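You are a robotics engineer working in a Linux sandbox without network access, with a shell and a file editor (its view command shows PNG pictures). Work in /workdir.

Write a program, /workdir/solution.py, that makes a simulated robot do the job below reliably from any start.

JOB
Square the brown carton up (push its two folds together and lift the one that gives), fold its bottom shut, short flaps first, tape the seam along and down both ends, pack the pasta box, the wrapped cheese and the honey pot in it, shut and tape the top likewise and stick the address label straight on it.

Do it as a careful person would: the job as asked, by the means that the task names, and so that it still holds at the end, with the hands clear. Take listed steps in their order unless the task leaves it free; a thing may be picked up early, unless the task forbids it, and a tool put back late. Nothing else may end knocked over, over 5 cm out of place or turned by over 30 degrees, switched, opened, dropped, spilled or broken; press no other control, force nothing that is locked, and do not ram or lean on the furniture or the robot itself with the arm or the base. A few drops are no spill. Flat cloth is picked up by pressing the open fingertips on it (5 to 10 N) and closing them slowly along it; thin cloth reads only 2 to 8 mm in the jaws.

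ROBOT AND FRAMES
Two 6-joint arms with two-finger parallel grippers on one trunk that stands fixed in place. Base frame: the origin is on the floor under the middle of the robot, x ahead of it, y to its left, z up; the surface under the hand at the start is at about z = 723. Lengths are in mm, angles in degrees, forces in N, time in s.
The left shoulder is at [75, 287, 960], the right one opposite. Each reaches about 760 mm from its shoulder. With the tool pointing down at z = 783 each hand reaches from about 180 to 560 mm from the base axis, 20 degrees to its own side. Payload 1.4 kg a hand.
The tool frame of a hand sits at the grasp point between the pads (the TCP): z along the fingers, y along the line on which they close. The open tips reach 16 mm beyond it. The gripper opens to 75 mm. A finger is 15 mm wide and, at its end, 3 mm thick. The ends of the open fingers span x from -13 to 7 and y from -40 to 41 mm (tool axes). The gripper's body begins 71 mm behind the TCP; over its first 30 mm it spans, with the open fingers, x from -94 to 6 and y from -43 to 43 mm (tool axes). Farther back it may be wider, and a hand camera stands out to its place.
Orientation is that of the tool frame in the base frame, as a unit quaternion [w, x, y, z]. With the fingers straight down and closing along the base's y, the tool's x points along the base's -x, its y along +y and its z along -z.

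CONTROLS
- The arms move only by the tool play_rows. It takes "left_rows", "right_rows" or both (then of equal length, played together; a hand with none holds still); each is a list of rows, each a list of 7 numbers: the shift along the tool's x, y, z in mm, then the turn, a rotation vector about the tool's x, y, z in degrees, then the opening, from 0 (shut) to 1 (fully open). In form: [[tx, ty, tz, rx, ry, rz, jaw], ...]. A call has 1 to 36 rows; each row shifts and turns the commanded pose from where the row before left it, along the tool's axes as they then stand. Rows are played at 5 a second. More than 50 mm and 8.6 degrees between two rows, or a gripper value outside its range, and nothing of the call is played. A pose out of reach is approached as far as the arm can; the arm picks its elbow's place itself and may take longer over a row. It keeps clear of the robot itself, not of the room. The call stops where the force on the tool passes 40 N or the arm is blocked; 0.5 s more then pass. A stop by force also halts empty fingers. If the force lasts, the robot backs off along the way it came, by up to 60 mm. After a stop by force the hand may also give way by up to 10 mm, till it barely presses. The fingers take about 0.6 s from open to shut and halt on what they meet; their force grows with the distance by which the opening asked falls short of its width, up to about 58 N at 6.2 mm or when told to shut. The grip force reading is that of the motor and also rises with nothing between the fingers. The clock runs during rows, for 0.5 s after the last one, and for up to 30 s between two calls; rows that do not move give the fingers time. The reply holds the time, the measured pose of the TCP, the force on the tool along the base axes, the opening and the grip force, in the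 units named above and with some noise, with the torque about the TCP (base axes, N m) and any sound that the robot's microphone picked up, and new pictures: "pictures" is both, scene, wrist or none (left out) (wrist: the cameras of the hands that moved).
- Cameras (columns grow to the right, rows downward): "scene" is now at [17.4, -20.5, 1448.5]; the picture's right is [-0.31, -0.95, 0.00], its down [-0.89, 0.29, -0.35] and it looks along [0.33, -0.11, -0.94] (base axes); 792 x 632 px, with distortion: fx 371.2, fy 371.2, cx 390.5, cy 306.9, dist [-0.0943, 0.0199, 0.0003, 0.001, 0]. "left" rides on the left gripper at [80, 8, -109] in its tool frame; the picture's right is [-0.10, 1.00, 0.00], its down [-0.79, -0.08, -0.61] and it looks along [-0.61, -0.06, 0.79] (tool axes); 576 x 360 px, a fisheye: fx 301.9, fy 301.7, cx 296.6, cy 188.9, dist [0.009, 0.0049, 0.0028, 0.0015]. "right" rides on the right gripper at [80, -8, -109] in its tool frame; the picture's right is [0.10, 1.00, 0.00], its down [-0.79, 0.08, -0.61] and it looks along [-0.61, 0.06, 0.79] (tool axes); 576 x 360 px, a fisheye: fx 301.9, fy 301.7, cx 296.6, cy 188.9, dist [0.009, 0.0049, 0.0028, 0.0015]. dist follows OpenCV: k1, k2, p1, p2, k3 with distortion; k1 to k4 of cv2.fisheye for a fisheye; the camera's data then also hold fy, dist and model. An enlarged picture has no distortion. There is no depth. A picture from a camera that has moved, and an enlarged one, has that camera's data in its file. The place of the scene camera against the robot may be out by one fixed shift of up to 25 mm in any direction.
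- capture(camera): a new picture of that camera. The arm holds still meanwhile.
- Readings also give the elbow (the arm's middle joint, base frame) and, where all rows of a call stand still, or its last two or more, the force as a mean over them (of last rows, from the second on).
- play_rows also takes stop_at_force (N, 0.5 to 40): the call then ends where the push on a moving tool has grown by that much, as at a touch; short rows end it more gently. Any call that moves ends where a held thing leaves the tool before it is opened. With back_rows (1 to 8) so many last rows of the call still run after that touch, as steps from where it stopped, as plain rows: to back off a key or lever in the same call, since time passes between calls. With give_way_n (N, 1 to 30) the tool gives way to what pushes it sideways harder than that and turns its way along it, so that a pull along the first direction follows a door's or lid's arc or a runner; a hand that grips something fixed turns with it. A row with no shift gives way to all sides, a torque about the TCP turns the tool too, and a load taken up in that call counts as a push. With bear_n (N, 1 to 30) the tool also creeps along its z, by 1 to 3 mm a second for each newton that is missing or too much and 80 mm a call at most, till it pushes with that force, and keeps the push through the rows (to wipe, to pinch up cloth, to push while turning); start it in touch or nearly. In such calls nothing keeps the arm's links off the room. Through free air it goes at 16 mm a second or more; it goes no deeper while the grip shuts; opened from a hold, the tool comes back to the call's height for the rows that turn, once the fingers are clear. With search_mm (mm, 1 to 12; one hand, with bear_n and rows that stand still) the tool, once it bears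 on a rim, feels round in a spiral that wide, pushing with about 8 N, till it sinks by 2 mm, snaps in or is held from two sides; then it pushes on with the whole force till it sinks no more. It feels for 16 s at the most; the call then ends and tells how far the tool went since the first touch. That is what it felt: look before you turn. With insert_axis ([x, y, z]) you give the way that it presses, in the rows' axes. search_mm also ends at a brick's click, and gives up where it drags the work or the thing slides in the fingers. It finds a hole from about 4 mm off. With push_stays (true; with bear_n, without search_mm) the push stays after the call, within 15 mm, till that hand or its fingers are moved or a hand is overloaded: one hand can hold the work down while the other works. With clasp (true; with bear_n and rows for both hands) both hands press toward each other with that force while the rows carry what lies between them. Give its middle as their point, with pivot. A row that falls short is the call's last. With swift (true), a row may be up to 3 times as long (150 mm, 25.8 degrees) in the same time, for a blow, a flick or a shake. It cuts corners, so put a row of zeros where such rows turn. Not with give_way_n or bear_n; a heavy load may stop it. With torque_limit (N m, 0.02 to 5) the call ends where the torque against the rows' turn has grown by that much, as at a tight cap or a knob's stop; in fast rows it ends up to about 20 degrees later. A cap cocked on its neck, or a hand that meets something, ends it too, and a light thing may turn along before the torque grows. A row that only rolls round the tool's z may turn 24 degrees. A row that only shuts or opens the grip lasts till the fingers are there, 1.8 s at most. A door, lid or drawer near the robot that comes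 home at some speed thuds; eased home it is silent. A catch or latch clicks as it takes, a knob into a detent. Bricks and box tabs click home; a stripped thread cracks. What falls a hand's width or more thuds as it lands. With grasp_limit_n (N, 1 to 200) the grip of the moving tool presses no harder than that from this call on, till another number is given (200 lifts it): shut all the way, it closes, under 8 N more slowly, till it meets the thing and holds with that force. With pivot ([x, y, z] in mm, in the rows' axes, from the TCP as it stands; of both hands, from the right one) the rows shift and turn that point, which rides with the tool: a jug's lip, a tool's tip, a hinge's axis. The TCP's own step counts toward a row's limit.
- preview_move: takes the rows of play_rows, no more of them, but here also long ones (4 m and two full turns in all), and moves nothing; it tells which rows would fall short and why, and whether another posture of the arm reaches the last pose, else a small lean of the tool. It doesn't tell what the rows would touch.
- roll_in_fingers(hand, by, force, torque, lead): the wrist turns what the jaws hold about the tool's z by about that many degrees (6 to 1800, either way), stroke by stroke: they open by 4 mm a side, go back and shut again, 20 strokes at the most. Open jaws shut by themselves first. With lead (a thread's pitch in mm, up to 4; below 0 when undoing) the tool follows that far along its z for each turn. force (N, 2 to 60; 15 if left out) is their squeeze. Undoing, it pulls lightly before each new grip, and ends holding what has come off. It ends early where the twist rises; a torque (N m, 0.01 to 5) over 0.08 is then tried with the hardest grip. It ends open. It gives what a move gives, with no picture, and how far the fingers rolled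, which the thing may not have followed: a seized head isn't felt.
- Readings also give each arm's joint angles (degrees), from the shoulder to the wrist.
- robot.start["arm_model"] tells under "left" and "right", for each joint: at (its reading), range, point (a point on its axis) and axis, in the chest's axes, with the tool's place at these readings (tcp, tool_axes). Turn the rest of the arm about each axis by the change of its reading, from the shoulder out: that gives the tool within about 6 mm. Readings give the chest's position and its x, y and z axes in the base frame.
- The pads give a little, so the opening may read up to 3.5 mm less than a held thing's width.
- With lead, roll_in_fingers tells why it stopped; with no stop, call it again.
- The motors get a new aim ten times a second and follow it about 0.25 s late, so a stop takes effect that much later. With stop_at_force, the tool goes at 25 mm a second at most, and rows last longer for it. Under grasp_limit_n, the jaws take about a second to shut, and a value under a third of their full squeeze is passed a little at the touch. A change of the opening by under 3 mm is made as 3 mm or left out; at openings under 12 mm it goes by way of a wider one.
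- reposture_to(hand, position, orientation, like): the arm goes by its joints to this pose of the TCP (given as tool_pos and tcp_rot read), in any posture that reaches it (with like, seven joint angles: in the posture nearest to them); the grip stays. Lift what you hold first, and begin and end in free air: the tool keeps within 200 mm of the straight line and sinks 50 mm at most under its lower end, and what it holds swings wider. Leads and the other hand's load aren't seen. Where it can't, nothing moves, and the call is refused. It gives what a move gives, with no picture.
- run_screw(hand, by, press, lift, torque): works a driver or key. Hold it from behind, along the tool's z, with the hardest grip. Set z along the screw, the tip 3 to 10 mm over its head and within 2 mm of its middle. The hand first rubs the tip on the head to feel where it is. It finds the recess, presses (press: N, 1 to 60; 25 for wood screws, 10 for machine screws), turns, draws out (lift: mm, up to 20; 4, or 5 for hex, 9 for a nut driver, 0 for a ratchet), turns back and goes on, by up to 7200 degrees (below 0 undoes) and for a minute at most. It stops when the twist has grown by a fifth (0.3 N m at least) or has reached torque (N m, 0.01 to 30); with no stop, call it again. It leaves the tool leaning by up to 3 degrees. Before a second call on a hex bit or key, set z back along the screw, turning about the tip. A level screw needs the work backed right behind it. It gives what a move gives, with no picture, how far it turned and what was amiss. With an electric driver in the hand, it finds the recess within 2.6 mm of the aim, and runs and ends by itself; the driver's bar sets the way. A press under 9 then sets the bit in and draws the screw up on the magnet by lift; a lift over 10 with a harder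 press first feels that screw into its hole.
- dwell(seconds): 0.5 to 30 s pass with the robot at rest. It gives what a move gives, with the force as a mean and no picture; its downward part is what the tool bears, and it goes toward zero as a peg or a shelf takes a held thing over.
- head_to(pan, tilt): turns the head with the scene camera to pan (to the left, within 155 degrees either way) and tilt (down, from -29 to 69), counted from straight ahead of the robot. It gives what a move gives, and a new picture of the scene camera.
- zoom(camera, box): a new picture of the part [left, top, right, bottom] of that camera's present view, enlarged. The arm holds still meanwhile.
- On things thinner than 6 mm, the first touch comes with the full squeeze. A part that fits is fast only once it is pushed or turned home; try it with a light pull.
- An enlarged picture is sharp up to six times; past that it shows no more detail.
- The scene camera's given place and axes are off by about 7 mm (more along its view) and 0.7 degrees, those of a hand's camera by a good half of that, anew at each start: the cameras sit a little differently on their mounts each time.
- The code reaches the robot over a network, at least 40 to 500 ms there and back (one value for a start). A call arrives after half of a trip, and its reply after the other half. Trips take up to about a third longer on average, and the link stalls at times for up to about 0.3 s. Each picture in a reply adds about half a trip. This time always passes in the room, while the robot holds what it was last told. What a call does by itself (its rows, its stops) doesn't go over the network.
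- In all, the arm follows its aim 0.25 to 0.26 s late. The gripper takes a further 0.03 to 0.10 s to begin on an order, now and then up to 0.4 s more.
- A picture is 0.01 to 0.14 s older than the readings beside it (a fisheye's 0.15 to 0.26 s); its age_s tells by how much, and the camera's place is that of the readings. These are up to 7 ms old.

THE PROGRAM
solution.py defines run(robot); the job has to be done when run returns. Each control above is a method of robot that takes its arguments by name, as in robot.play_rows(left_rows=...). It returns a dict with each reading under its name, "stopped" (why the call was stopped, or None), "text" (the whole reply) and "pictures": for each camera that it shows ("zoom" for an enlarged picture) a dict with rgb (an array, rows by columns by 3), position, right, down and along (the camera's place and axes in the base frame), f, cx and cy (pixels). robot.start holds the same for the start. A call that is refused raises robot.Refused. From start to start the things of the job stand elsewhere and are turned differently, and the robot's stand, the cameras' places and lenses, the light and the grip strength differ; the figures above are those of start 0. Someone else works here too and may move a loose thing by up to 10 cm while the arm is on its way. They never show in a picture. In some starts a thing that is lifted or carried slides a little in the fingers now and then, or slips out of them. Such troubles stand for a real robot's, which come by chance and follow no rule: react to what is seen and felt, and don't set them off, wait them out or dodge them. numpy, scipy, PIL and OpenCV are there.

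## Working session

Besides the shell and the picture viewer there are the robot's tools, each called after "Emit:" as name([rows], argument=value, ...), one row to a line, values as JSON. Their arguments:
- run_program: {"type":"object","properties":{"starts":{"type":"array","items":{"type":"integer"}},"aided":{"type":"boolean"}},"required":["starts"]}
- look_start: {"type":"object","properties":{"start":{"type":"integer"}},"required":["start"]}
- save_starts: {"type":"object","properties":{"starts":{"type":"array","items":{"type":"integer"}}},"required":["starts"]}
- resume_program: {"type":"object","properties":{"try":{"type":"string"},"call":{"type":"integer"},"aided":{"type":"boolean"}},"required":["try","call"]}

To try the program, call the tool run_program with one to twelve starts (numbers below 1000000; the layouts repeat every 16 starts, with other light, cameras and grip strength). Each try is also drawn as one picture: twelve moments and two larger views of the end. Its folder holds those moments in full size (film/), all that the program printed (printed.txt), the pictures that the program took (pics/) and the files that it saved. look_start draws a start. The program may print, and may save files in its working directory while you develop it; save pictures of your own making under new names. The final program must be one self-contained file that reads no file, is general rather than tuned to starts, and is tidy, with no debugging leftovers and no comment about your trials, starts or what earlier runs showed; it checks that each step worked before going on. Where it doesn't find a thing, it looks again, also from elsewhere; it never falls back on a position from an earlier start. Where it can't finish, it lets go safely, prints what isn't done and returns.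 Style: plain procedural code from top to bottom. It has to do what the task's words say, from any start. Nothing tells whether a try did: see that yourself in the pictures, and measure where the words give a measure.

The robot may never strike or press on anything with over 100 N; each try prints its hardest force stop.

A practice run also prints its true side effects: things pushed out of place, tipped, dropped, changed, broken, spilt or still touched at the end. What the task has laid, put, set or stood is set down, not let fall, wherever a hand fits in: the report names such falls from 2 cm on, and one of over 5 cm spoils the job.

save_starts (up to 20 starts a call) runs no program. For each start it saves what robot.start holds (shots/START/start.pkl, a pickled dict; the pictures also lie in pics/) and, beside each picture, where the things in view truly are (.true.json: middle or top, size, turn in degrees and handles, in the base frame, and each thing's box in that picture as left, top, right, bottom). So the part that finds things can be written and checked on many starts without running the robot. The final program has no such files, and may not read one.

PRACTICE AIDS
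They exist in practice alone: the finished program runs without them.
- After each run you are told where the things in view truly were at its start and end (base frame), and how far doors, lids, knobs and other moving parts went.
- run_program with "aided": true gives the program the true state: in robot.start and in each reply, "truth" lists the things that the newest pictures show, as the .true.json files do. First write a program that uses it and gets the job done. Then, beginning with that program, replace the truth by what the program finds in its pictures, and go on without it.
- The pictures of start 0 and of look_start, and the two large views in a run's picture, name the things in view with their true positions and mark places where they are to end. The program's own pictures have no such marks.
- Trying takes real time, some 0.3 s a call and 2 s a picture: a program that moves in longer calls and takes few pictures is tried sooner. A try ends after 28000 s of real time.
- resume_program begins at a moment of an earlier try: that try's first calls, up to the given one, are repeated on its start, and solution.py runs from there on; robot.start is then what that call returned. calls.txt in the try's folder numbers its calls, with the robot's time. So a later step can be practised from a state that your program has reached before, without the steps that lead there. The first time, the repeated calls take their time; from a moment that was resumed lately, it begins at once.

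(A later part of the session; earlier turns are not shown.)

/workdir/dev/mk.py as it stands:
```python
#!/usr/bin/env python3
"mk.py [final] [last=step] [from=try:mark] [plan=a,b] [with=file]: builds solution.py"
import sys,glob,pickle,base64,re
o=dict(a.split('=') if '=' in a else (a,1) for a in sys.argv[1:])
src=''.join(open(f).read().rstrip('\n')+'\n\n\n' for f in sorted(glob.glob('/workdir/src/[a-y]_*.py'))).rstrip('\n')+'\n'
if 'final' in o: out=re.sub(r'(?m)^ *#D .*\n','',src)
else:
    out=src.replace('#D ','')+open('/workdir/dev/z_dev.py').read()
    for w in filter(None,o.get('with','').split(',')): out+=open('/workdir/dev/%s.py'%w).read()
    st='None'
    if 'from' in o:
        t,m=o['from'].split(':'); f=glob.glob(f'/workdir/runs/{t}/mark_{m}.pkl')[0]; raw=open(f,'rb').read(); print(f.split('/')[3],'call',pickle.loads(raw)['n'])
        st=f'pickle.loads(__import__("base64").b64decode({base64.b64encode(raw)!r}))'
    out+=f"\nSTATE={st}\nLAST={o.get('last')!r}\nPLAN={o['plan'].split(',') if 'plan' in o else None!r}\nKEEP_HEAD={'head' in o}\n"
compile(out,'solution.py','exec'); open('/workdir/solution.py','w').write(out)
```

```bash
cd /workdir && wc -l src/*.py dev/z_dev.py dev/mk.py && cat src/a_geometry.py src/b_motion.py
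```

```text
   184 src/a_geometry.py
   289 src/b_motion.py
   297 src/c_seeing.py
   143 src/d_calibrate.py
   117 src/e_carton.py
   103 src/f_look.py
   186 src/g_square.py
   176 src/h_turn.py
    93 src/i_flaps.py
   253 src/j_tape.py
    52 src/k_flip.py
   146 src/l_pack.py
    41 src/m_top.py
    12 src/y_run.py
    92 dev/z_dev.py
    15 dev/mk.py
  2199 total
"""Squares up, shuts, tapes, packs and labels a carton with two arms.

Lengths are in mm, angles in degrees and forces in N. All places are in the frame in which the
scene camera and both arms are brought to agree at the start; it lies close to the base frame.
"""
import re

import cv2
import numpy as np
from scipy.optimize import least_squares
from scipy.spatial.transform import Rotation

X, Y, Z = np.eye(3)
SIDE = {"left": 1, "right": -1}
OTHER = {"left": "right", "right": "left"}
TABLE_Z, MAT_Z = 720.0, 723.0


class Trouble(Exception):
    """A step did not go as it should."""


class Slip(Trouble):
    """A held thing has left the fingers."""


# ---------------------------------------------------------------- geometry

def vec(*values):
    return np.array(values, float)


def norm(v):
    return np.linalg.norm(v, axis=-1)


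def unit(v):
    return v / norm(v)


def sin(angle):
    return np.sin(np.radians(angle))


def cos(angle):
    return np.cos(np.radians(angle))


def heading(v):
    return np.degrees(np.arctan2(v[1], v[0]))


def wrapped(angle, period=360):
    return (angle + period / 2) % period - period / 2


def turn(vector):
    """The rotation matrix of a rotation vector."""
    return cv2.Rodrigues(np.radians(vector))[0]


def turn_of(matrix):
    """The rotation vector of a rotation matrix."""
    return np.degrees(Rotation.from_matrix(matrix).as_rotvec())


def frame(z, y):
    """Axes with the given z, and with y as near as it can be to the given one."""
    z = unit(z)
    y = unit(y - z * (z @ y))
    return np.column_stack([np.cross(y, z), y, z])


def pointing(hand, pitch=0, roll=0, spin=0, yaw=0):
    """Tool axes: from straight down, pitched ahead, rolled to the middle and spun about the fingers."""
    s = SIDE[hand]
    return turn(Z * yaw) @ turn(-X * s * roll) @ turn(-Y * pitch) @ frame(-Z, Y) @ turn(-Z * s * spin)


def block(low, high):
    """An upright solid between two corners. A solid is its middle, its axes and its half sizes."""
    low, high = vec(*low), vec(*high)
    return (low + high) / 2, np.eye(3), (high - low) / 2


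def gap_to_solids(balls, solids):
    middle, axes, half = (np.array(part) for part in zip(*solids))
    beyond = np.abs((balls[None, :, :3] - middle[:, None]) @ axes) - half[:, None]
    return (norm(np.maximum(beyond, 0)) + np.minimum(beyond.max(2), 0) - balls[:, 3]).min()


def gap_to_balls(a, b):
    return (norm(a[:, None, :3] - b[None, :, :3]) - a[:, None, 3] - b[None, :, 3]).min()


def carried(balls, place, axes):
    """Balls (x, y, z, radius) that are given in a frame of their own, set at its place."""
    return np.column_stack([place + balls[:, :3] @ axes.T, balls[:, 3]])


# ---------------------------------------------------------------- the arms

LOWEST = vec(-148, -88, 2, -88, 2, -118)
HIGHEST = vec(173, 118, 175, 88, 178, 118)
STIFFNESS = vec(300, 200, 210, 12.5, 12.9, 9.7)  # N m per radian
ROOT = {hand: vec(60, 300 * s, 960) for hand, s in SIDE.items()}
SHOULDER, UPPER_ARM, FOREARM, WRIST, BEND = 20.0, 264.0, 252.2, 74.0, 13.76
WRIST_TO_TCP = vec(44, 0, 166.6)
TCP, TIP = vec(0, 0, 0), vec(-1, 0, 16)
JAW_SPAN = 75.0
OWN_BODY = [block((-200, -445, 0), (160, 445, 862))] + [block((0, y - 62, 0), (122, y + 62, 1010)) for y in (-300, 300)]


def chain(hand, q):
    """For joint angles q: the TCP, the tool's axes, a point on each joint's axis, and these axes."""
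    s = SIDE[hand]
    out = vec(cos(q[0]), -s * sin(q[0]), 0)
    across = vec(-out[1], out[0], 0)
    pitch = q[1] + q[2] + q[3]
    upper, fore, last, fifth = (sin(a) * out + cos(a) * Z for a in (q[1], q[1] + q[2] - BEND, pitch, pitch - 90))
    shoulder = ROOT[hand] + SHOULDER * out
    elbow = shoulder + UPPER_ARM * upper
    knuckle = elbow + FOREARM * fore
    wrist = knuckle + WRIST * last
    z = sin(q[4]) * last - s * cos(q[4]) * across
    side = sin(q[4]) * across + s * cos(q[4]) * last
    axes = np.column_stack([-fifth * cos(q[5]) - s * side * sin(q[5]), side * cos(q[5]) - s * fifth * sin(q[5]), z])
    points = np.array([ROOT[hand], shoulder, elbow, knuckle, wrist, wrist])
    return wrist + axes @ WRIST_TO_TCP, axes, points, np.array([-s * Z, across, across, across, s * fifth, -s * z])


def joints_for(hand, place, axes):
    """The joint angles, elbow up, for a pose of the TCP."""
    s = SIDE[hand]
    wrist = place - axes @ WRIST_TO_TCP - ROOT[hand]
    bearing = heading(wrist)
    out = vec(cos(bearing), sin(bearing), 0)
    z = axes[:, 2]
    pitch = wrapped(heading((z[2], z @ out)) - 135) + 135
    fifth = sin(pitch) * Z - cos(pitch) * out
    ahead, up = norm(wrist[:2]) - SHOULDER - WRIST * sin(pitch), wrist[2] - WRIST * cos(pitch)
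    stretch = (ahead ** 2 + up ** 2 - UPPER_ARM ** 2 - FOREARM ** 2) / (2 * UPPER_ARM * FOREARM)
    elbow = np.degrees(np.arccos(np.clip(stretch, -1, 1)))
    shoulder = heading((up, ahead)) - heading((UPPER_ARM + FOREARM * cos(elbow), FOREARM * sin(elbow)))
    swing = np.degrees(np.arcsin(np.clip(z[1] * out[0] - z[0] * out[1], -1, 1)))
    spin = heading((-fifth @ axes[:, 0], fifth @ axes[:, 1]))
    return vec(-s * bearing, shoulder, elbow + BEND, pitch - shoulder - elbow - BEND, 90 + s * swing, -s * spin)


def levers(hand, q, at):
    """How far the tool's point `at` goes for a radian of each joint."""
    place, axes, points, joint_axes = chain(hand, q)
    return np.cross(joint_axes, place + axes @ at - points)


def spare(hand, q):
    """About how many degrees are left to the joints' limits, to full stretch and to the robot's own body."""
    place, axes, points, _ = chain(hand, q)
    balls = np.vstack([carried(hand_balls(hand, 40), place, axes), np.column_stack([points[3:5], (45, 36)])])
    ahead = (points[4] - points[0]) @ unit(points[1] - points[0])
    return min((q - LOWEST).min(), (HIGHEST - q).min(), q[2] - BEND - 12, q[1] + 45, ahead / 4 - 10, gap_to_solids(balls, OWN_BODY) / 2 - 2)


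def hand_balls(hand, jaw):
    """Balls that fill the hand, in its own frame; the first three are its camera."""
    s = SIDE[hand]
    balls = [(85, 8 * s, -122, 22), (45, 4 * s, -128, 8), (10, 2 * s, -130, 8), (-44, 0, -135, 31), (-78, 0, -110, 18)]
    balls += [(x, y, -86, 20) for x in (-76, -44, -12) for y in (-25, 25)]
    balls += [(x, y, -77, 8) for x in (-88, -58, -28, 0) for y in (-37, 37)]
    finger = ((-1, 1, 10, 6), (-4, 3, -4, 8), (-4, 6, -22, 10), (-22, 6, -28, 10), (-6, 10, -44, 13),
              (-36, 10, -46, 13), (-6, 13, -62, 14), (-42, 13, -64, 14), (-80, 13, -66, 14))
    return np.array(balls + [(x, k * (jaw / 2 + y), z, r) for x, y, z, r in finger for k in (-1, 1)], float)


def arm_balls(hand, q):
    """Balls that fill the arm's links."""
    _, _, points, axes = chain(hand, q)
    _, shoulder, elbow, knuckle, wrist, _ = points
    fifth = SIDE[hand] * axes[4]
    bulge = elbow + 60 * turn(axes[1] * (q[1] + q[2] - 90)) @ Z
    balls = [(*p, 42) for p in np.linspace(shoulder, elbow, 6)[1:]] + [(*p, 36) for p in np.linspace(bulge, knuckle, 7)]
    return np.array(balls + [(*knuckle, 45), (*(knuckle + wrist) / 2 + 35 * fifth, 38), (*wrist + 50 * fifth, 38), (*wrist, 36)])


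# ---------------------------------------------------------------- moving

LINK = {"robot": None, "reading": None, "heard": []}
WORLD = {"scene": (np.eye(3), np.zeros(3)), "mat": vec(420, 0, MAT_Z), "carton": None, "things": {}, "pan": None}
ARM = {hand: {} for hand in SIDE}


def call(name, **arguments):
    """Uses one of the robot's controls, and keeps its readings and what it heard."""
    try:
        reply = getattr(LINK["robot"], name)(**arguments)
    except LINK["robot"].Refused as refusal:
        raise Trouble(f"{name} was refused: {refusal}")
    if "left_tool_pos" in reply:
        LINK["reading"] = reply
    for line in reply["text"].splitlines():
        if line.startswith("heard:"):
            LINK["heard"] += [sound.strip() for sound in line[6:].split(",")]
    return reply


def read_pose(hand):
    w, x, y, z = LINK["reading"][hand + "_tcp_rot"]
    return vec(*LINK["reading"][hand + "_tool_pos"]), Rotation.from_quat([x, y, z, w]).as_matrix()


def read_joints(hand):
    return joints_for(hand, *read_pose(hand))


def read_gap(hand):
    return LINK["reading"][hand + "_finger_gap"]


def true_pose(hand, q, errors=None):
    """Where the tool is when the joints read q. Errors: six of the joints, then shift and tilt of the root."""
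    errors = ARM[hand]["errors"] if errors is None else errors
    place, axes = chain(hand, q + errors[:6])[:2]
    tilt = turn(vec(*errors[9:11], 0))
    return ROOT[hand] + errors[6:9] + tilt @ (place - ROOT[hand]), tilt @ axes


def pose_of(hand):
    return true_pose(hand, read_joints(hand))


def where(hand, at=TIP):
    place, axes = pose_of(hand)
    return place + axes @ at


def way(place, axes, jaw=None, at=TIP, push=np.zeros(3)):
    """A way point: the tool's point `at` is at the place and pushes with a force; the jaws' gap is in mm."""
    return {"place": place, "axes": axes, "jaw": jaw, "at": at, "push": push}


def shifted(point, shift=np.zeros(3), **changes):
    return {**point, "place": point["place"] + shift, **changes}


def aim(hand, shift=np.zeros(3), **changes):
    """The way point that the hand was last sent to, with changes."""
    return shifted(ARM[hand]["aim"], shift, **changes)


def joints_at(hand, point):
    """What the joints read at a way point."""
    errors = ARM[hand]["errors"]
    untilt = turn(vec(*errors[9:11], 0)).T
    place = point["place"] - point["axes"] @ point["at"] - ROOT[hand] - errors[6:9]
    return joints_for(hand, ROOT[hand] + untilt @ place, untilt @ point["axes"]) - errors[:6]


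def way_at(hand, q, jaw, at=TIP):
    place, axes = true_pose(hand, q)
    return way(place + axes @ at, axes, jaw, at)


def led_joints(hand, point):
    """The joint angles that bring the soft arm to a way point: they lead by what each joint bears."""
    q, load = joints_at(hand, point), ARM[hand]["load"]
    torque = levers(hand, q, point["at"]) @ point["push"]
    if load:
        torque += levers(hand, q, load["middle"]) @ Z * load["weight"]
    return q + np.degrees(torque / 1000 / STIFFNESS)


def command_for(hand, point):
    """The joint angles to ask for; where the wrist is at a limit, the point keeps its place and the tool leans."""
    wanted = led_joints(hand, point) + ARM[hand]["trim"]
    q = np.clip(wanted, LOWEST + 0.7, HIGHEST - 0.7)
    lever = levers(hand, q, point["at"])
    q[:3] += np.linalg.lstsq(lever[:3].T, (wanted - q) @ lever, rcond=0.05)[0]
    return q


def take_over(hand):
    """Goes on from where the hand is, as the robot does at the start and after a stop."""
    arm = ARM[hand]
    arm["sent"] = read_pose(hand)
    arm["aim"] = way_at(hand, read_joints(hand), arm["aim"]["jaw"], arm["aim"]["at"])


def rows_for(hand, points):
    """Rows, each with the pose that it asks for, one list of them for each way point."""
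    place, axes = ARM[hand]["sent"]
    for point in points:
        new_place, new_axes = chain(hand, command_for(hand, point))[:2]
        shift, twist = new_place - place, turn_of(axes.T @ new_axes)
        yield place, axes, shift, twist, float(np.clip(point["jaw"] / JAW_SPAN, 0, 1))
        place, axes = new_place, new_axes
    ARM[hand]["sent"], ARM[hand]["aim"] = (place, axes), point


def play(paths, rest=0, **options):
    """Plays lists of way points, one a row, for one hand or both, and waits for `rest` seconds."""
    paths = {hand: points + points[-1:] * round(5 * rest) for hand, points in paths.items()}
    rows, point_of_row = {hand: [] for hand in paths}, []
    for index, together in enumerate(zip(*[list(rows_for(hand, points)) for hand, points in paths.items()])):
        parts = int(max(max(norm(step[2]) / 48, norm(step[3]) / 8.3) for step in together)) + 1
        point_of_row += [index] * parts
        for hand, (_, axes, shift, twist, jaw) in zip(paths, together):
            for k in range(parts):
                along = (axes @ turn(twist * k / parts)).T @ shift
                rows[hand].append([*map(float, along / parts), *map(float, twist / parts), jaw])
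    for first in range(0, len(point_of_row), 36):
        reply = call("play_rows", **{hand + "_rows": rows[hand][first:first + 36] for hand in paths}, **options)
        if reply["stopped"] or "out of reach" in reply["text"]:
            for hand in paths:
                take_over(hand)
            loose = re.search(r"row (\d+) \((left|right) hand\): the held thing left", reply["text"])
            if not loose:
                raise Trouble(reply["stopped"] or "a pose was out of reach")
            wait(1.5)
            if read_gap(loose[2]) < 0.8:
                raise Slip(f"the {loose[2]} hand has lost its hold")
            done = point_of_row[min(first + int(loose[1]), len(point_of_row)) - 1]
            return play({hand: points[done:] for hand, points in paths.items()}, **options)


def move(paths, mm=20, deg=5, **options):
    """Moves one hand or both straight through their way points, by at most mm and deg a row."""
    last = {hand: ARM[hand]["aim"] for hand in paths}
    fine = {hand: [] for hand in paths}
    for together in zip(*paths.values()):
        legs = {}
        for hand, b in zip(paths, together):
            a = last[hand]
            a = shifted(a, a["axes"] @ (b["at"] - a["at"]), at=b["at"])
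            last[hand] = b = {**b, "jaw": a["jaw"] if b["jaw"] is None else b["jaw"]}
            legs[hand] = a, b, turn_of(a["axes"].T @ b["axes"])
        count = max(max((norm(b["place"] - a["place"]) + 2 * norm(b["push"] - a["push"])) / mm, norm(twist) / deg)
                    for a, b, twist in legs.values())
        for t in np.linspace(0, 1, int(count + 2 - 1e-6) if count > 1 else 2)[1:]:
            for hand, (a, b, twist) in legs.items():
                blend = {key: a[key] + (b[key] - a[key]) * t for key in ("place", "jaw", "push")}
                fine[hand].append({**b, **blend, "axes": a["axes"] @ turn(twist * t)})
    play(fine, **options)


def wait(seconds):
    while seconds > 0:
        call("dwell", seconds=float(np.clip(seconds, 0.5, 30)))
        seconds -= 30


def lag(hand):
    """How far a hand is from its aim."""
    return where(hand, aim(hand)["at"]) - aim(hand)["place"]


def settle(*hands, within=1.0):
    """Brings free hands to their aim: what the joints fall short by is added to the command."""
    for _ in range(4):
        if all(norm(lag(hand)) < within for hand in hands):
            return
        for hand in hands:
            short = joints_at(hand, aim(hand)) - read_joints(hand)
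            ARM[hand]["trim"] = np.clip(ARM[hand]["trim"] + 0.8 * short, -6, 6)
        play({hand: [aim(hand)] for hand in hands}, rest=0.6)


def body_balls(hand, q, jaw, loaded=True):
    """Balls that fill the hand, what it holds and the arm."""
    own = [hand_balls(hand, jaw)] + ([ARM[hand]["load"]["balls"]] if loaded and ARM[hand]["load"] else [])
    return np.vstack([carried(np.vstack(own), *true_pose(hand, q)), arm_balls(hand, q)])


def surroundings(but=None):
    """The things beside the mat as solids; whatever stands behind the mat counts as one wall that leans back."""
    x, y, _ = WORLD["mat"]
    solids = [block((near + back, -700, 0), (1200, left, top)) for back, top in ((0, 850), (30, 1000))
              for near, left in ((max(x + 180, 605), min(y, x - 410) + 10), (x + 180, y - 100))]
    return solids + [solid for name, thing in WORLD["things"].items() if name != but for solid in thing["solids"]]


def obstacles():
    """All that a hand on its way keeps clear of. Till the things are found, the table counts as higher."""
    table = block((WORLD["mat"][0] - 185, -700, 0), (1200, 900, MAT_Z if WORLD["things"] else 800))
    return [table] + surroundings() + (list(boards(WORLD["carton"]).values()) if WORLD["carton"] else [])


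def ease(hand, points, solids=None):
    """How well the way points suit an arm: its spare degrees, or half its room (mm) if that is less."""
    least = np.inf
    for point in points:
        least = min(least, spare(hand, led_joints(hand, point)))
        if solids and least > -10:
            least = min(least, gap_to_solids(body_balls(hand, joints_at(hand, point), point["jaw"] or 0), solids) / 2)
    return least


def choose(choices, worth, enough=7):
    """The first of the choices that is worth enough, or else the best."""
    best, most = None, -np.inf
    for choice in choices:
        value = worth(choice)
        if value > most:
            best, most = choice, value
        if most >= enough:
            break
    return best, most


def room_for(hand, jaw):
    """A function that tells how much room (mm) the arm has at given joint angles."""
    solids, other = obstacles(), OTHER[hand]
    other_arm = body_balls(other, read_joints(other), read_gap(other))

    def room(q):
        balls = body_balls(hand, q, jaw)
        return min(gap_to_solids(balls, solids), gap_to_balls(balls, other_arm), 20 + 4 * spare(hand, q))
    return room


def route(hand, corners, pace):
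    """Joint angles, one set a row, that ease from corner to corner."""
    path = []
    for a, b in zip(corners, corners[1:]):
        poses = [chain(hand, q)[:2] for q in np.linspace(a, b, 5)]
        length = sum(max(norm(p1 - p0) / 36, norm(turn_of(r0.T @ r1)) / 6.5) for (p0, r0), (p1, r1) in zip(poses, poses[1:]))
        t = np.linspace(0, 1, int(1.25 * length / pace) + 3)[1:]
        path += list(a + np.outer(t - 0.3 * np.sin(2 * np.pi * t) / (2 * np.pi), b - a))
    return path


def travel(hand, point, rest=0.6):
    """Takes a hand through free air to a way point, round whatever stands between."""
    jaw = aim(hand)["jaw"] if point["jaw"] is None else point["jaw"]
    start, end = (np.clip(joints_at(hand, p), LOWEST, HIGHEST) for p in (aim(hand), point))
    room = room_for(hand, max(jaw, read_gap(hand)))
    ends = [(chain(hand, q)[0], room(q)) for q in (start, end)]
    load = ARM[hand]["load"]

    def lack(q):
        place, axes = chain(hand, q)[:2]
        wanted = min(22, *(there - 3 + 0.15 * norm(place - end_place) for end_place, there in ends))
        lean = np.degrees(np.arccos(np.clip(axes[2] @ load["up"], -1, 1))) - 40 if load and "up" in load else 0
        return max(wanted - room(q), lean)

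    dice = np.random.default_rng(0)
    best, least = None, np.inf
    for attempt in range(600):
        stops = np.linspace(start, end, 2 + (attempt > 0) + (attempt > 150))
        stops[1:-1] += dice.normal(size=stops[1:-1].shape) * min(6 + attempt / 5, 30)
        path = route(hand, stops, 0.65 if load else 1)
        worst = 0
        for k in dice.permutation(len(path)):
            worst = max(worst, lack(path[k]))
            if worst >= least:
                break
        if worst < least:
            best, least = path, worst
        if least <= 0:
            break
    if least > 15:
        raise Trouble(f"the {hand} arm finds no way")
    ARM[hand]["trim"] = np.zeros(6)
    play({hand: [way_at(hand, q, jaw) for q in best[:-1]] + [{**point, "jaw": jaw}]}, rest=rest)


def park(*hands):
    """Takes the hands out to the sides, clear of the scene camera's view."""
    for hand in hands or SIDE:
        point = way(vec(330, 520 * SIDE[hand], 1000), pointing(hand, 10, yaw=35 * SIDE[hand]))
        if norm(aim(hand)["place"] - point["place"]) > 60:
            travel(hand, point, rest=0)
```

```bash
cd /workdir && cat src/h_turn.py src/i_flaps.py
```

```text
# ---------------------------------------------------------------- turning the carton

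PINCH = vec(3, 0, 16)
SHUT, TAPING_YAW = (92, 92, 90, 90), 17


def flap_grip(hand, carton, flap, offset, slant):
    """A pinch on a flap, in the carton's own frame. The fingers come slanting from the hand's side."""
    middle, own, half = boards(carton)[flap]
    out, along, _ = own.T
    inward = along * np.sign(-SIDE[hand] * along[1])
    axes = frame(inward * sin(slant) - out * cos(slant), np.cross(out, inward))
    place = middle + out * (half[0] - 28) + inward * offset
    return carton["axes"].T @ (place - carton["middle"]), carton["axes"].T @ axes


def gripping(carton, grip, up=0, jaw=0):
    return way(carton["middle"] + carton["axes"] @ grip[0] + Z * up, carton["axes"] @ grip[1], jaw, PINCH)


def moved(carton, place, axes):
    """The carton at another place, turned by the given axes."""
    return carton_at(place, axes @ carton["axes"], carton["upper"], carton["lower"], carton["shear"])


def drawn_back(point, distance, up=0, **changes):
    return shifted(point, Z * up - point["axes"][:, 2] * distance, **changes)


def camera_room(hand, carton, point):
    """How far the hand's camera stays from the carton."""
    camera = carried(hand_balls(hand, 0)[:3], point["place"] - point["axes"] @ point["at"], point["axes"])
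    return gap_to_solids(camera, boards(carton).values())


def tumble_ways(carton, flap, place, yaw, hand, offset, slant, dip):
    """Way points for standing a lying carton on its far end: to reach its flap, to pinch it, to carry it and to leave it."""
    grip, middle = flap_grip(hand, carton, flap, offset, slant), carton["middle"]
    old_yaw = heading(boards(carton)[flap][1][:, 0]) + 180
    ahead, across = turn(Z * old_yaw)[:, :2].T
    edge = vec(*middle[:2], MAT_Z) + ahead * max(ahead @ (m - middle) + np.abs(ahead @ a) @ half for m, a, half in boards(carton).values())

    def tilted(angle):
        return moved(carton, edge + turn(across * angle) @ (middle - edge), turn(across * angle))

    dipped = gripping(tilted(dip), grip)["axes"]
    pinch = [{**gripping(tilted(dip * part), grip, jaw=jaw), "axes": dipped} for part, jaw in ((0, 50), (0.5, 20), (0.7, 0))]
    poses = [moved(carton, tilted(dip)["middle"] + (place - tilted(dip)["middle"]) * min(1, 1.3 * t),
                   turn(Z * wrapped(yaw - old_yaw) * t) @ turn(across * (dip + (90 - dip) * t))) for t in np.linspace(0, 1, 6)]
    carry, end = [gripping(pose, grip, 30) for pose in poses], gripping(poses[-1], grip)
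    leave = [{**end, "jaw": 30}, drawn_back(end, 25, 40, jaw=30), drawn_back(end, 60, 45, jaw=30)]
    return [drawn_back(pinch[0], 75), pinch[0]], pinch[1:], carry + [end], leave


def tumble(carton, flap, place, yaw):
    """Takes a lying carton by the flap at its upper near edge and stands it on its far end; tells whether it held."""
    def worth(choice):
        reach, pinch, carry, leave = tumble_ways(carton, flap, place, yaw, *choice)
        held = gripping(carton, flap_grip(choice[0], carton, flap, *choice[1:3]))
        return min(ease(choice[0], reach + pinch + carry + leave, surroundings()), camera_room(choice[0], carton, held))

    edge = boards(carton)[flap][2][1] - 117
    choice, value = choose([(hand, offset - edge, slant, dip) for dip in (15, 25, 35) for slant in (60, 70, 50)
                            for offset in (-10, -35, -60) for hand in SIDE], worth, 8)
    #D print('  tumble', choice, round(value))
    if value < 0:
        raise Trouble("the carton's flap is out of reach")
    hand = choice[0]
    reach, pinch, carry, leave = tumble_ways(carton, flap, place, yaw, *choice)
    travel(hand, reach[0])
    if has_moved(carton):
        return False
    settle(hand, within=2)
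    move({hand: reach[1:]}, mm=12)
    move({hand: pinch}, mm=6, deg=3, grasp_limit_n=30, rest=0.6)
    held = read_gap(hand) > 0.8
    #D tell('pinch', read_gap(hand), off(hand))
    if held:
        move({hand: carry[:-1]}, mm=15, deg=4, rest=0.6)
        settle(hand, within=3)
        #D tell('carried', read_gap(hand), off(hand))
        move({hand: carry[-1:]}, mm=5, rest=0.4)
        move({hand: leave[:1]}, rest=0.6)
        move({hand: leave[1:]}, mm=15)
    else:
        move({hand: reach[::-1]}, mm=12)
    return held


def stand_up():
    """Stands the carton up, bottom uppermost, with a short flap toward each hand."""
    place = vec(np.clip(WORLD["mat"][0] - 50, 420, 440), np.clip(0, WORLD["mat"][1] - 80, WORLD["mat"][1] + 80), 0)
    for _ in range(3):
        tube = WORLD["carton"]
        if tumble(tube, (LEFT, -1), place, 0):
            look_at_carton(carton_at(place, turn(Z * 90), shear=-tube["shear"]), shear=4)
            return
        tube = look_at_carton()
        if norm((tube["middle"] - tube_station()["base"])[:2]) > 35:
            lean_tube(carry_tube(take_tube(tube)), 100)
    raise Trouble("the carton's flap is not caught")


def true_up():
    """Twists the standing carton square by its short flaps."""
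    def holding(hand, shear, up, jaw):
        middle, own, half = boards(carton)[FAR if hand == "left" else NEAR, 1]
        return way(middle + own[:, 0] * (half[0] - 28) + Z * up, pointing(hand, 14, yaw=yaw_of(carton) - 90 - shear), jaw, PINCH)

    def move_both(*steps, **options):
        move({hand: [holding(hand, *step) for step in steps] for hand in SIDE}, **options)

    beyond = 0
    for _ in range(4):
        carton = WORLD["carton"]
        shear = carton["shear"]
        if abs(shear) < 2.5:
            return
        beyond -= 0.5 * shear
        for hand in SIDE:
            travel(hand, holding(hand, shear, 55, 40), rest=0)
        if not has_moved(carton):
            settle(*SIDE, within=2)
            move_both((shear, 0, 40), mm=12, rest=0.4)
            move_both((shear, 0, 0), grasp_limit_n=30, rest=0.8)
            move_both((shear, 7, 0), (beyond, 7, 0), mm=4, deg=2, rest=3)
            #D tell('twist', beyond, read_gap('left'), read_gap('right'), off('left'), off('right'))
            move_both((0, 7, 0), (0, 0, 0), mm=4, deg=2, rest=0.4)
            move_both((0, 0, 30), rest=0.6)
            move_both((0, 55, 30), mm=14)
        look_at_carton({**carton, "shear": shear / 2}, shear=4)


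def swing_round(place, yaw):
    """Lifts the standing carton by a long flap and sets it down at a place, with its seam at a heading."""
    carton = WORLD["carton"]
    poses = [moved(carton, carton["middle"] + (place - carton["middle"]) * t, turn(Z * (yaw - yaw_of(carton)) * t)) for t in np.linspace(0, 1, 6)]

    def ways(offset, slant):
        grip = flap_grip("right", carton, (RIGHT, 1), offset, slant)
        first, last = gripping(carton, grip, jaw=40), gripping(poses[-1], grip, jaw=30)
        return [drawn_back(first, 50, 35), first], [gripping(pose, grip, 20) for pose in poses], [last, drawn_back(last, 50, 45)]

    choice, value = choose([(offset, slant) for slant in (60, 50, 40) for offset in (-10, -35)], lambda c: ease("right", sum(ways(*c), [])))
    #D print('  swing', choice, round(value))
    reach, carry, leave = ways(*choice)
    travel("right", reach[0])
    if not has_moved(carton):
        settle("right", within=2)
        move({"right": reach[1:]}, mm=14)
        move({"right": [aim("right", jaw=0)]}, grasp_limit_n=30, rest=0.6)
        #D tell('pinch', read_gap('right'), off('right'))
        if read_gap("right") > 0.8:
            move({"right": carry}, mm=15, deg=4, rest=0.6)
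            settle("right", within=2)
            move({"right": [{**leave[0], "jaw": 0}]}, mm=5, rest=0.4)
            WORLD["carton"] = poses[-1]
        move({"right": [aim("right", jaw=30)]}, rest=0.6)
        move({"right": [drawn_back(aim("right"), 50, 45)]}, mm=15)
    look_at_carton()


def bring_to(place, yaw):
    """Moves the standing carton till it is at a place, with its seam at a heading."""
    for leeway in (1, 1, 1.5, 2.5):
        carton = WORLD["carton"]
        if norm((carton["middle"] - place)[:2]) < 12 * leeway and abs(yaw_of(carton) - yaw) < 3.5 * leeway:
            return
        swing_round(place, yaw)
    raise Trouble("the carton does not get to its place")


def taping_spot():
    """Where the carton is shut, and where the arm can hold the tape gun nearly upright at its far end."""
    x, y, _ = WORLD["mat"]
    return vec(np.clip(x - 85, 406, 425), np.clip(y + 45, -25, 30), 0)
# ---------------------------------------------------------------- folding flaps

def flap_way(carton, side, angle, radius, axes, newtons=0, along=0, sense=1):
    """The shut fingers on an upper flap that stands at an angle, at a radius from its crease.

    With a sense of 1 they push it shut, from outside; with -1 they push it open.
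    """
    _, inward, direction, _ = wall(carton, side)
    out, face = Z * cos(angle) + inward * sin(angle), sense * (inward * cos(angle) - Z * sin(angle))
    corner = TIP + vec(8, 3, 0) * np.tanh(4 * face @ axes)
    return way(hinge(carton, side) + direction * along + out * radius - face * BOARD / 2, axes, 0, corner, face * newtons)


def note_flap(side, angle):
    upper = WORLD["carton"]["upper"].copy()
    upper[side] = angle
    WORLD["carton"] = {**WORLD["carton"], "upper": upper}


def reach_flaps(sides, finger):
    """Brings each hand behind its flap; tells whether the carton is still there. finger(hand, side, angle) gives the way points."""
    starts = {hand: finger(hand, side, min(WORLD["carton"]["upper"][side] - 22, 20)) for hand, side in sides.items()}
    for hand, start in starts.items():
        travel(hand, shifted(start, 45 * Z + 20 * SIDE[hand] * Y, axes=turn(-12 * SIDE[hand] * X) @ start["axes"]), rest=0)
    if has_moved(WORLD["carton"]):
        return False
    move({hand: [start] for hand, start in starts.items()}, rest=0.6)
    settle(*sides, within=2.5)
    return True


def fold_flaps(sides, finger, last):
    """Folds flaps stage by stage, and no farther if one sticks; gives the angle that they have come to."""
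    angles = np.arange(last, min(WORLD["carton"]["upper"][side] for side in sides.values()) - 20, -8)[::-1]
    for stage in np.array_split(angles, len(angles) // 4 + 1):
        move({hand: [finger(hand, side, angle) for angle in stage] for hand, side in sides.items()}, mm=12, rest=0.2)
        #D print('    fold', stage[-1], *[off(hand) for hand in sides])
        if max(norm(lag(hand)) for hand in sides) > 22:
            break
    for side in sides.values():
        note_flap(side, stage[-1])
    #D tell('fold', sides, last)
    return stage[-1]


def leave_flaps(sides, finger):
    back = {hand: [shifted(finger(hand, side, angle), push=0 * Z) for angle in np.linspace(WORLD["carton"]["upper"][side], 40, 7)]
            for hand, side in sides.items()}
    move({hand: points + [shifted(points[-1], 45 * Z + 25 * SIDE[hand] * Y)] for hand, points in back.items()}, mm=15)


def crease(sides, finger, last, seconds):
    """Folds flaps, one for each hand, and holds them till their creases have set."""
    if reach_flaps(sides, finger):
        if fold_flaps(sides, finger, last) == last:
            wait(seconds)
        leave_flaps(sides, finger)


def fold_short_flaps():
    """Folds the short flaps far in, so that they spring back no farther than level."""
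    def finger(hand, side, angle):
        axes = pointing(hand, 12, np.interp(angle, (10, 80, 115, 155), (5, 30, 30, 15)), -90, yaw_of(WORLD["carton"]) - 90)
        radius = np.interp(angle, (-20, 25, 60, 120, 150), (62, 56, 60, 58, 54))
        return flap_way(WORLD["carton"], side, angle, radius, axes, np.interp(angle, (-10, 40), (0, 4)))

    for _ in range(3):
        crease({"left": FAR, "right": NEAR}, finger, 160, 22)
        carton = look_at_carton({**WORLD["carton"], "upper": vec(90, 90, 0, 0)}, flaps=(35, 35, 5, 5))
        if carton["upper"][:2].min() > 82:
            return
    raise Trouble("the short flaps do not stay down")


def long_finger(hand, side, angle):
    axes = pointing(hand, 16 - 6 * SIDE[hand], np.interp(angle, (10, 75), (35, 45)), -20, yaw_of(WORLD["carton"]))
    return flap_way(WORLD["carton"], side, angle, np.interp(angle, (-20, 60), (66, 62)), axes, np.interp(angle, (0, 60), (0, 4)))


def fold_long_flaps():
    for _ in range(3):
        crease({"left": LEFT, "right": RIGHT}, long_finger, 90, 18)
        carton = look_at_carton({**WORLD["carton"], "upper": vec(92, 92, 52, 52)}, flaps=(3, 3, 22, 22))
        if carton["upper"][2:].min() > 42:
            return
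    raise Trouble("the long flaps do not fold")


def fold_bottom():
    true_up()
    fold_short_flaps()
    bring_to(taping_spot(), TAPING_YAW)
    fold_long_flaps()
```

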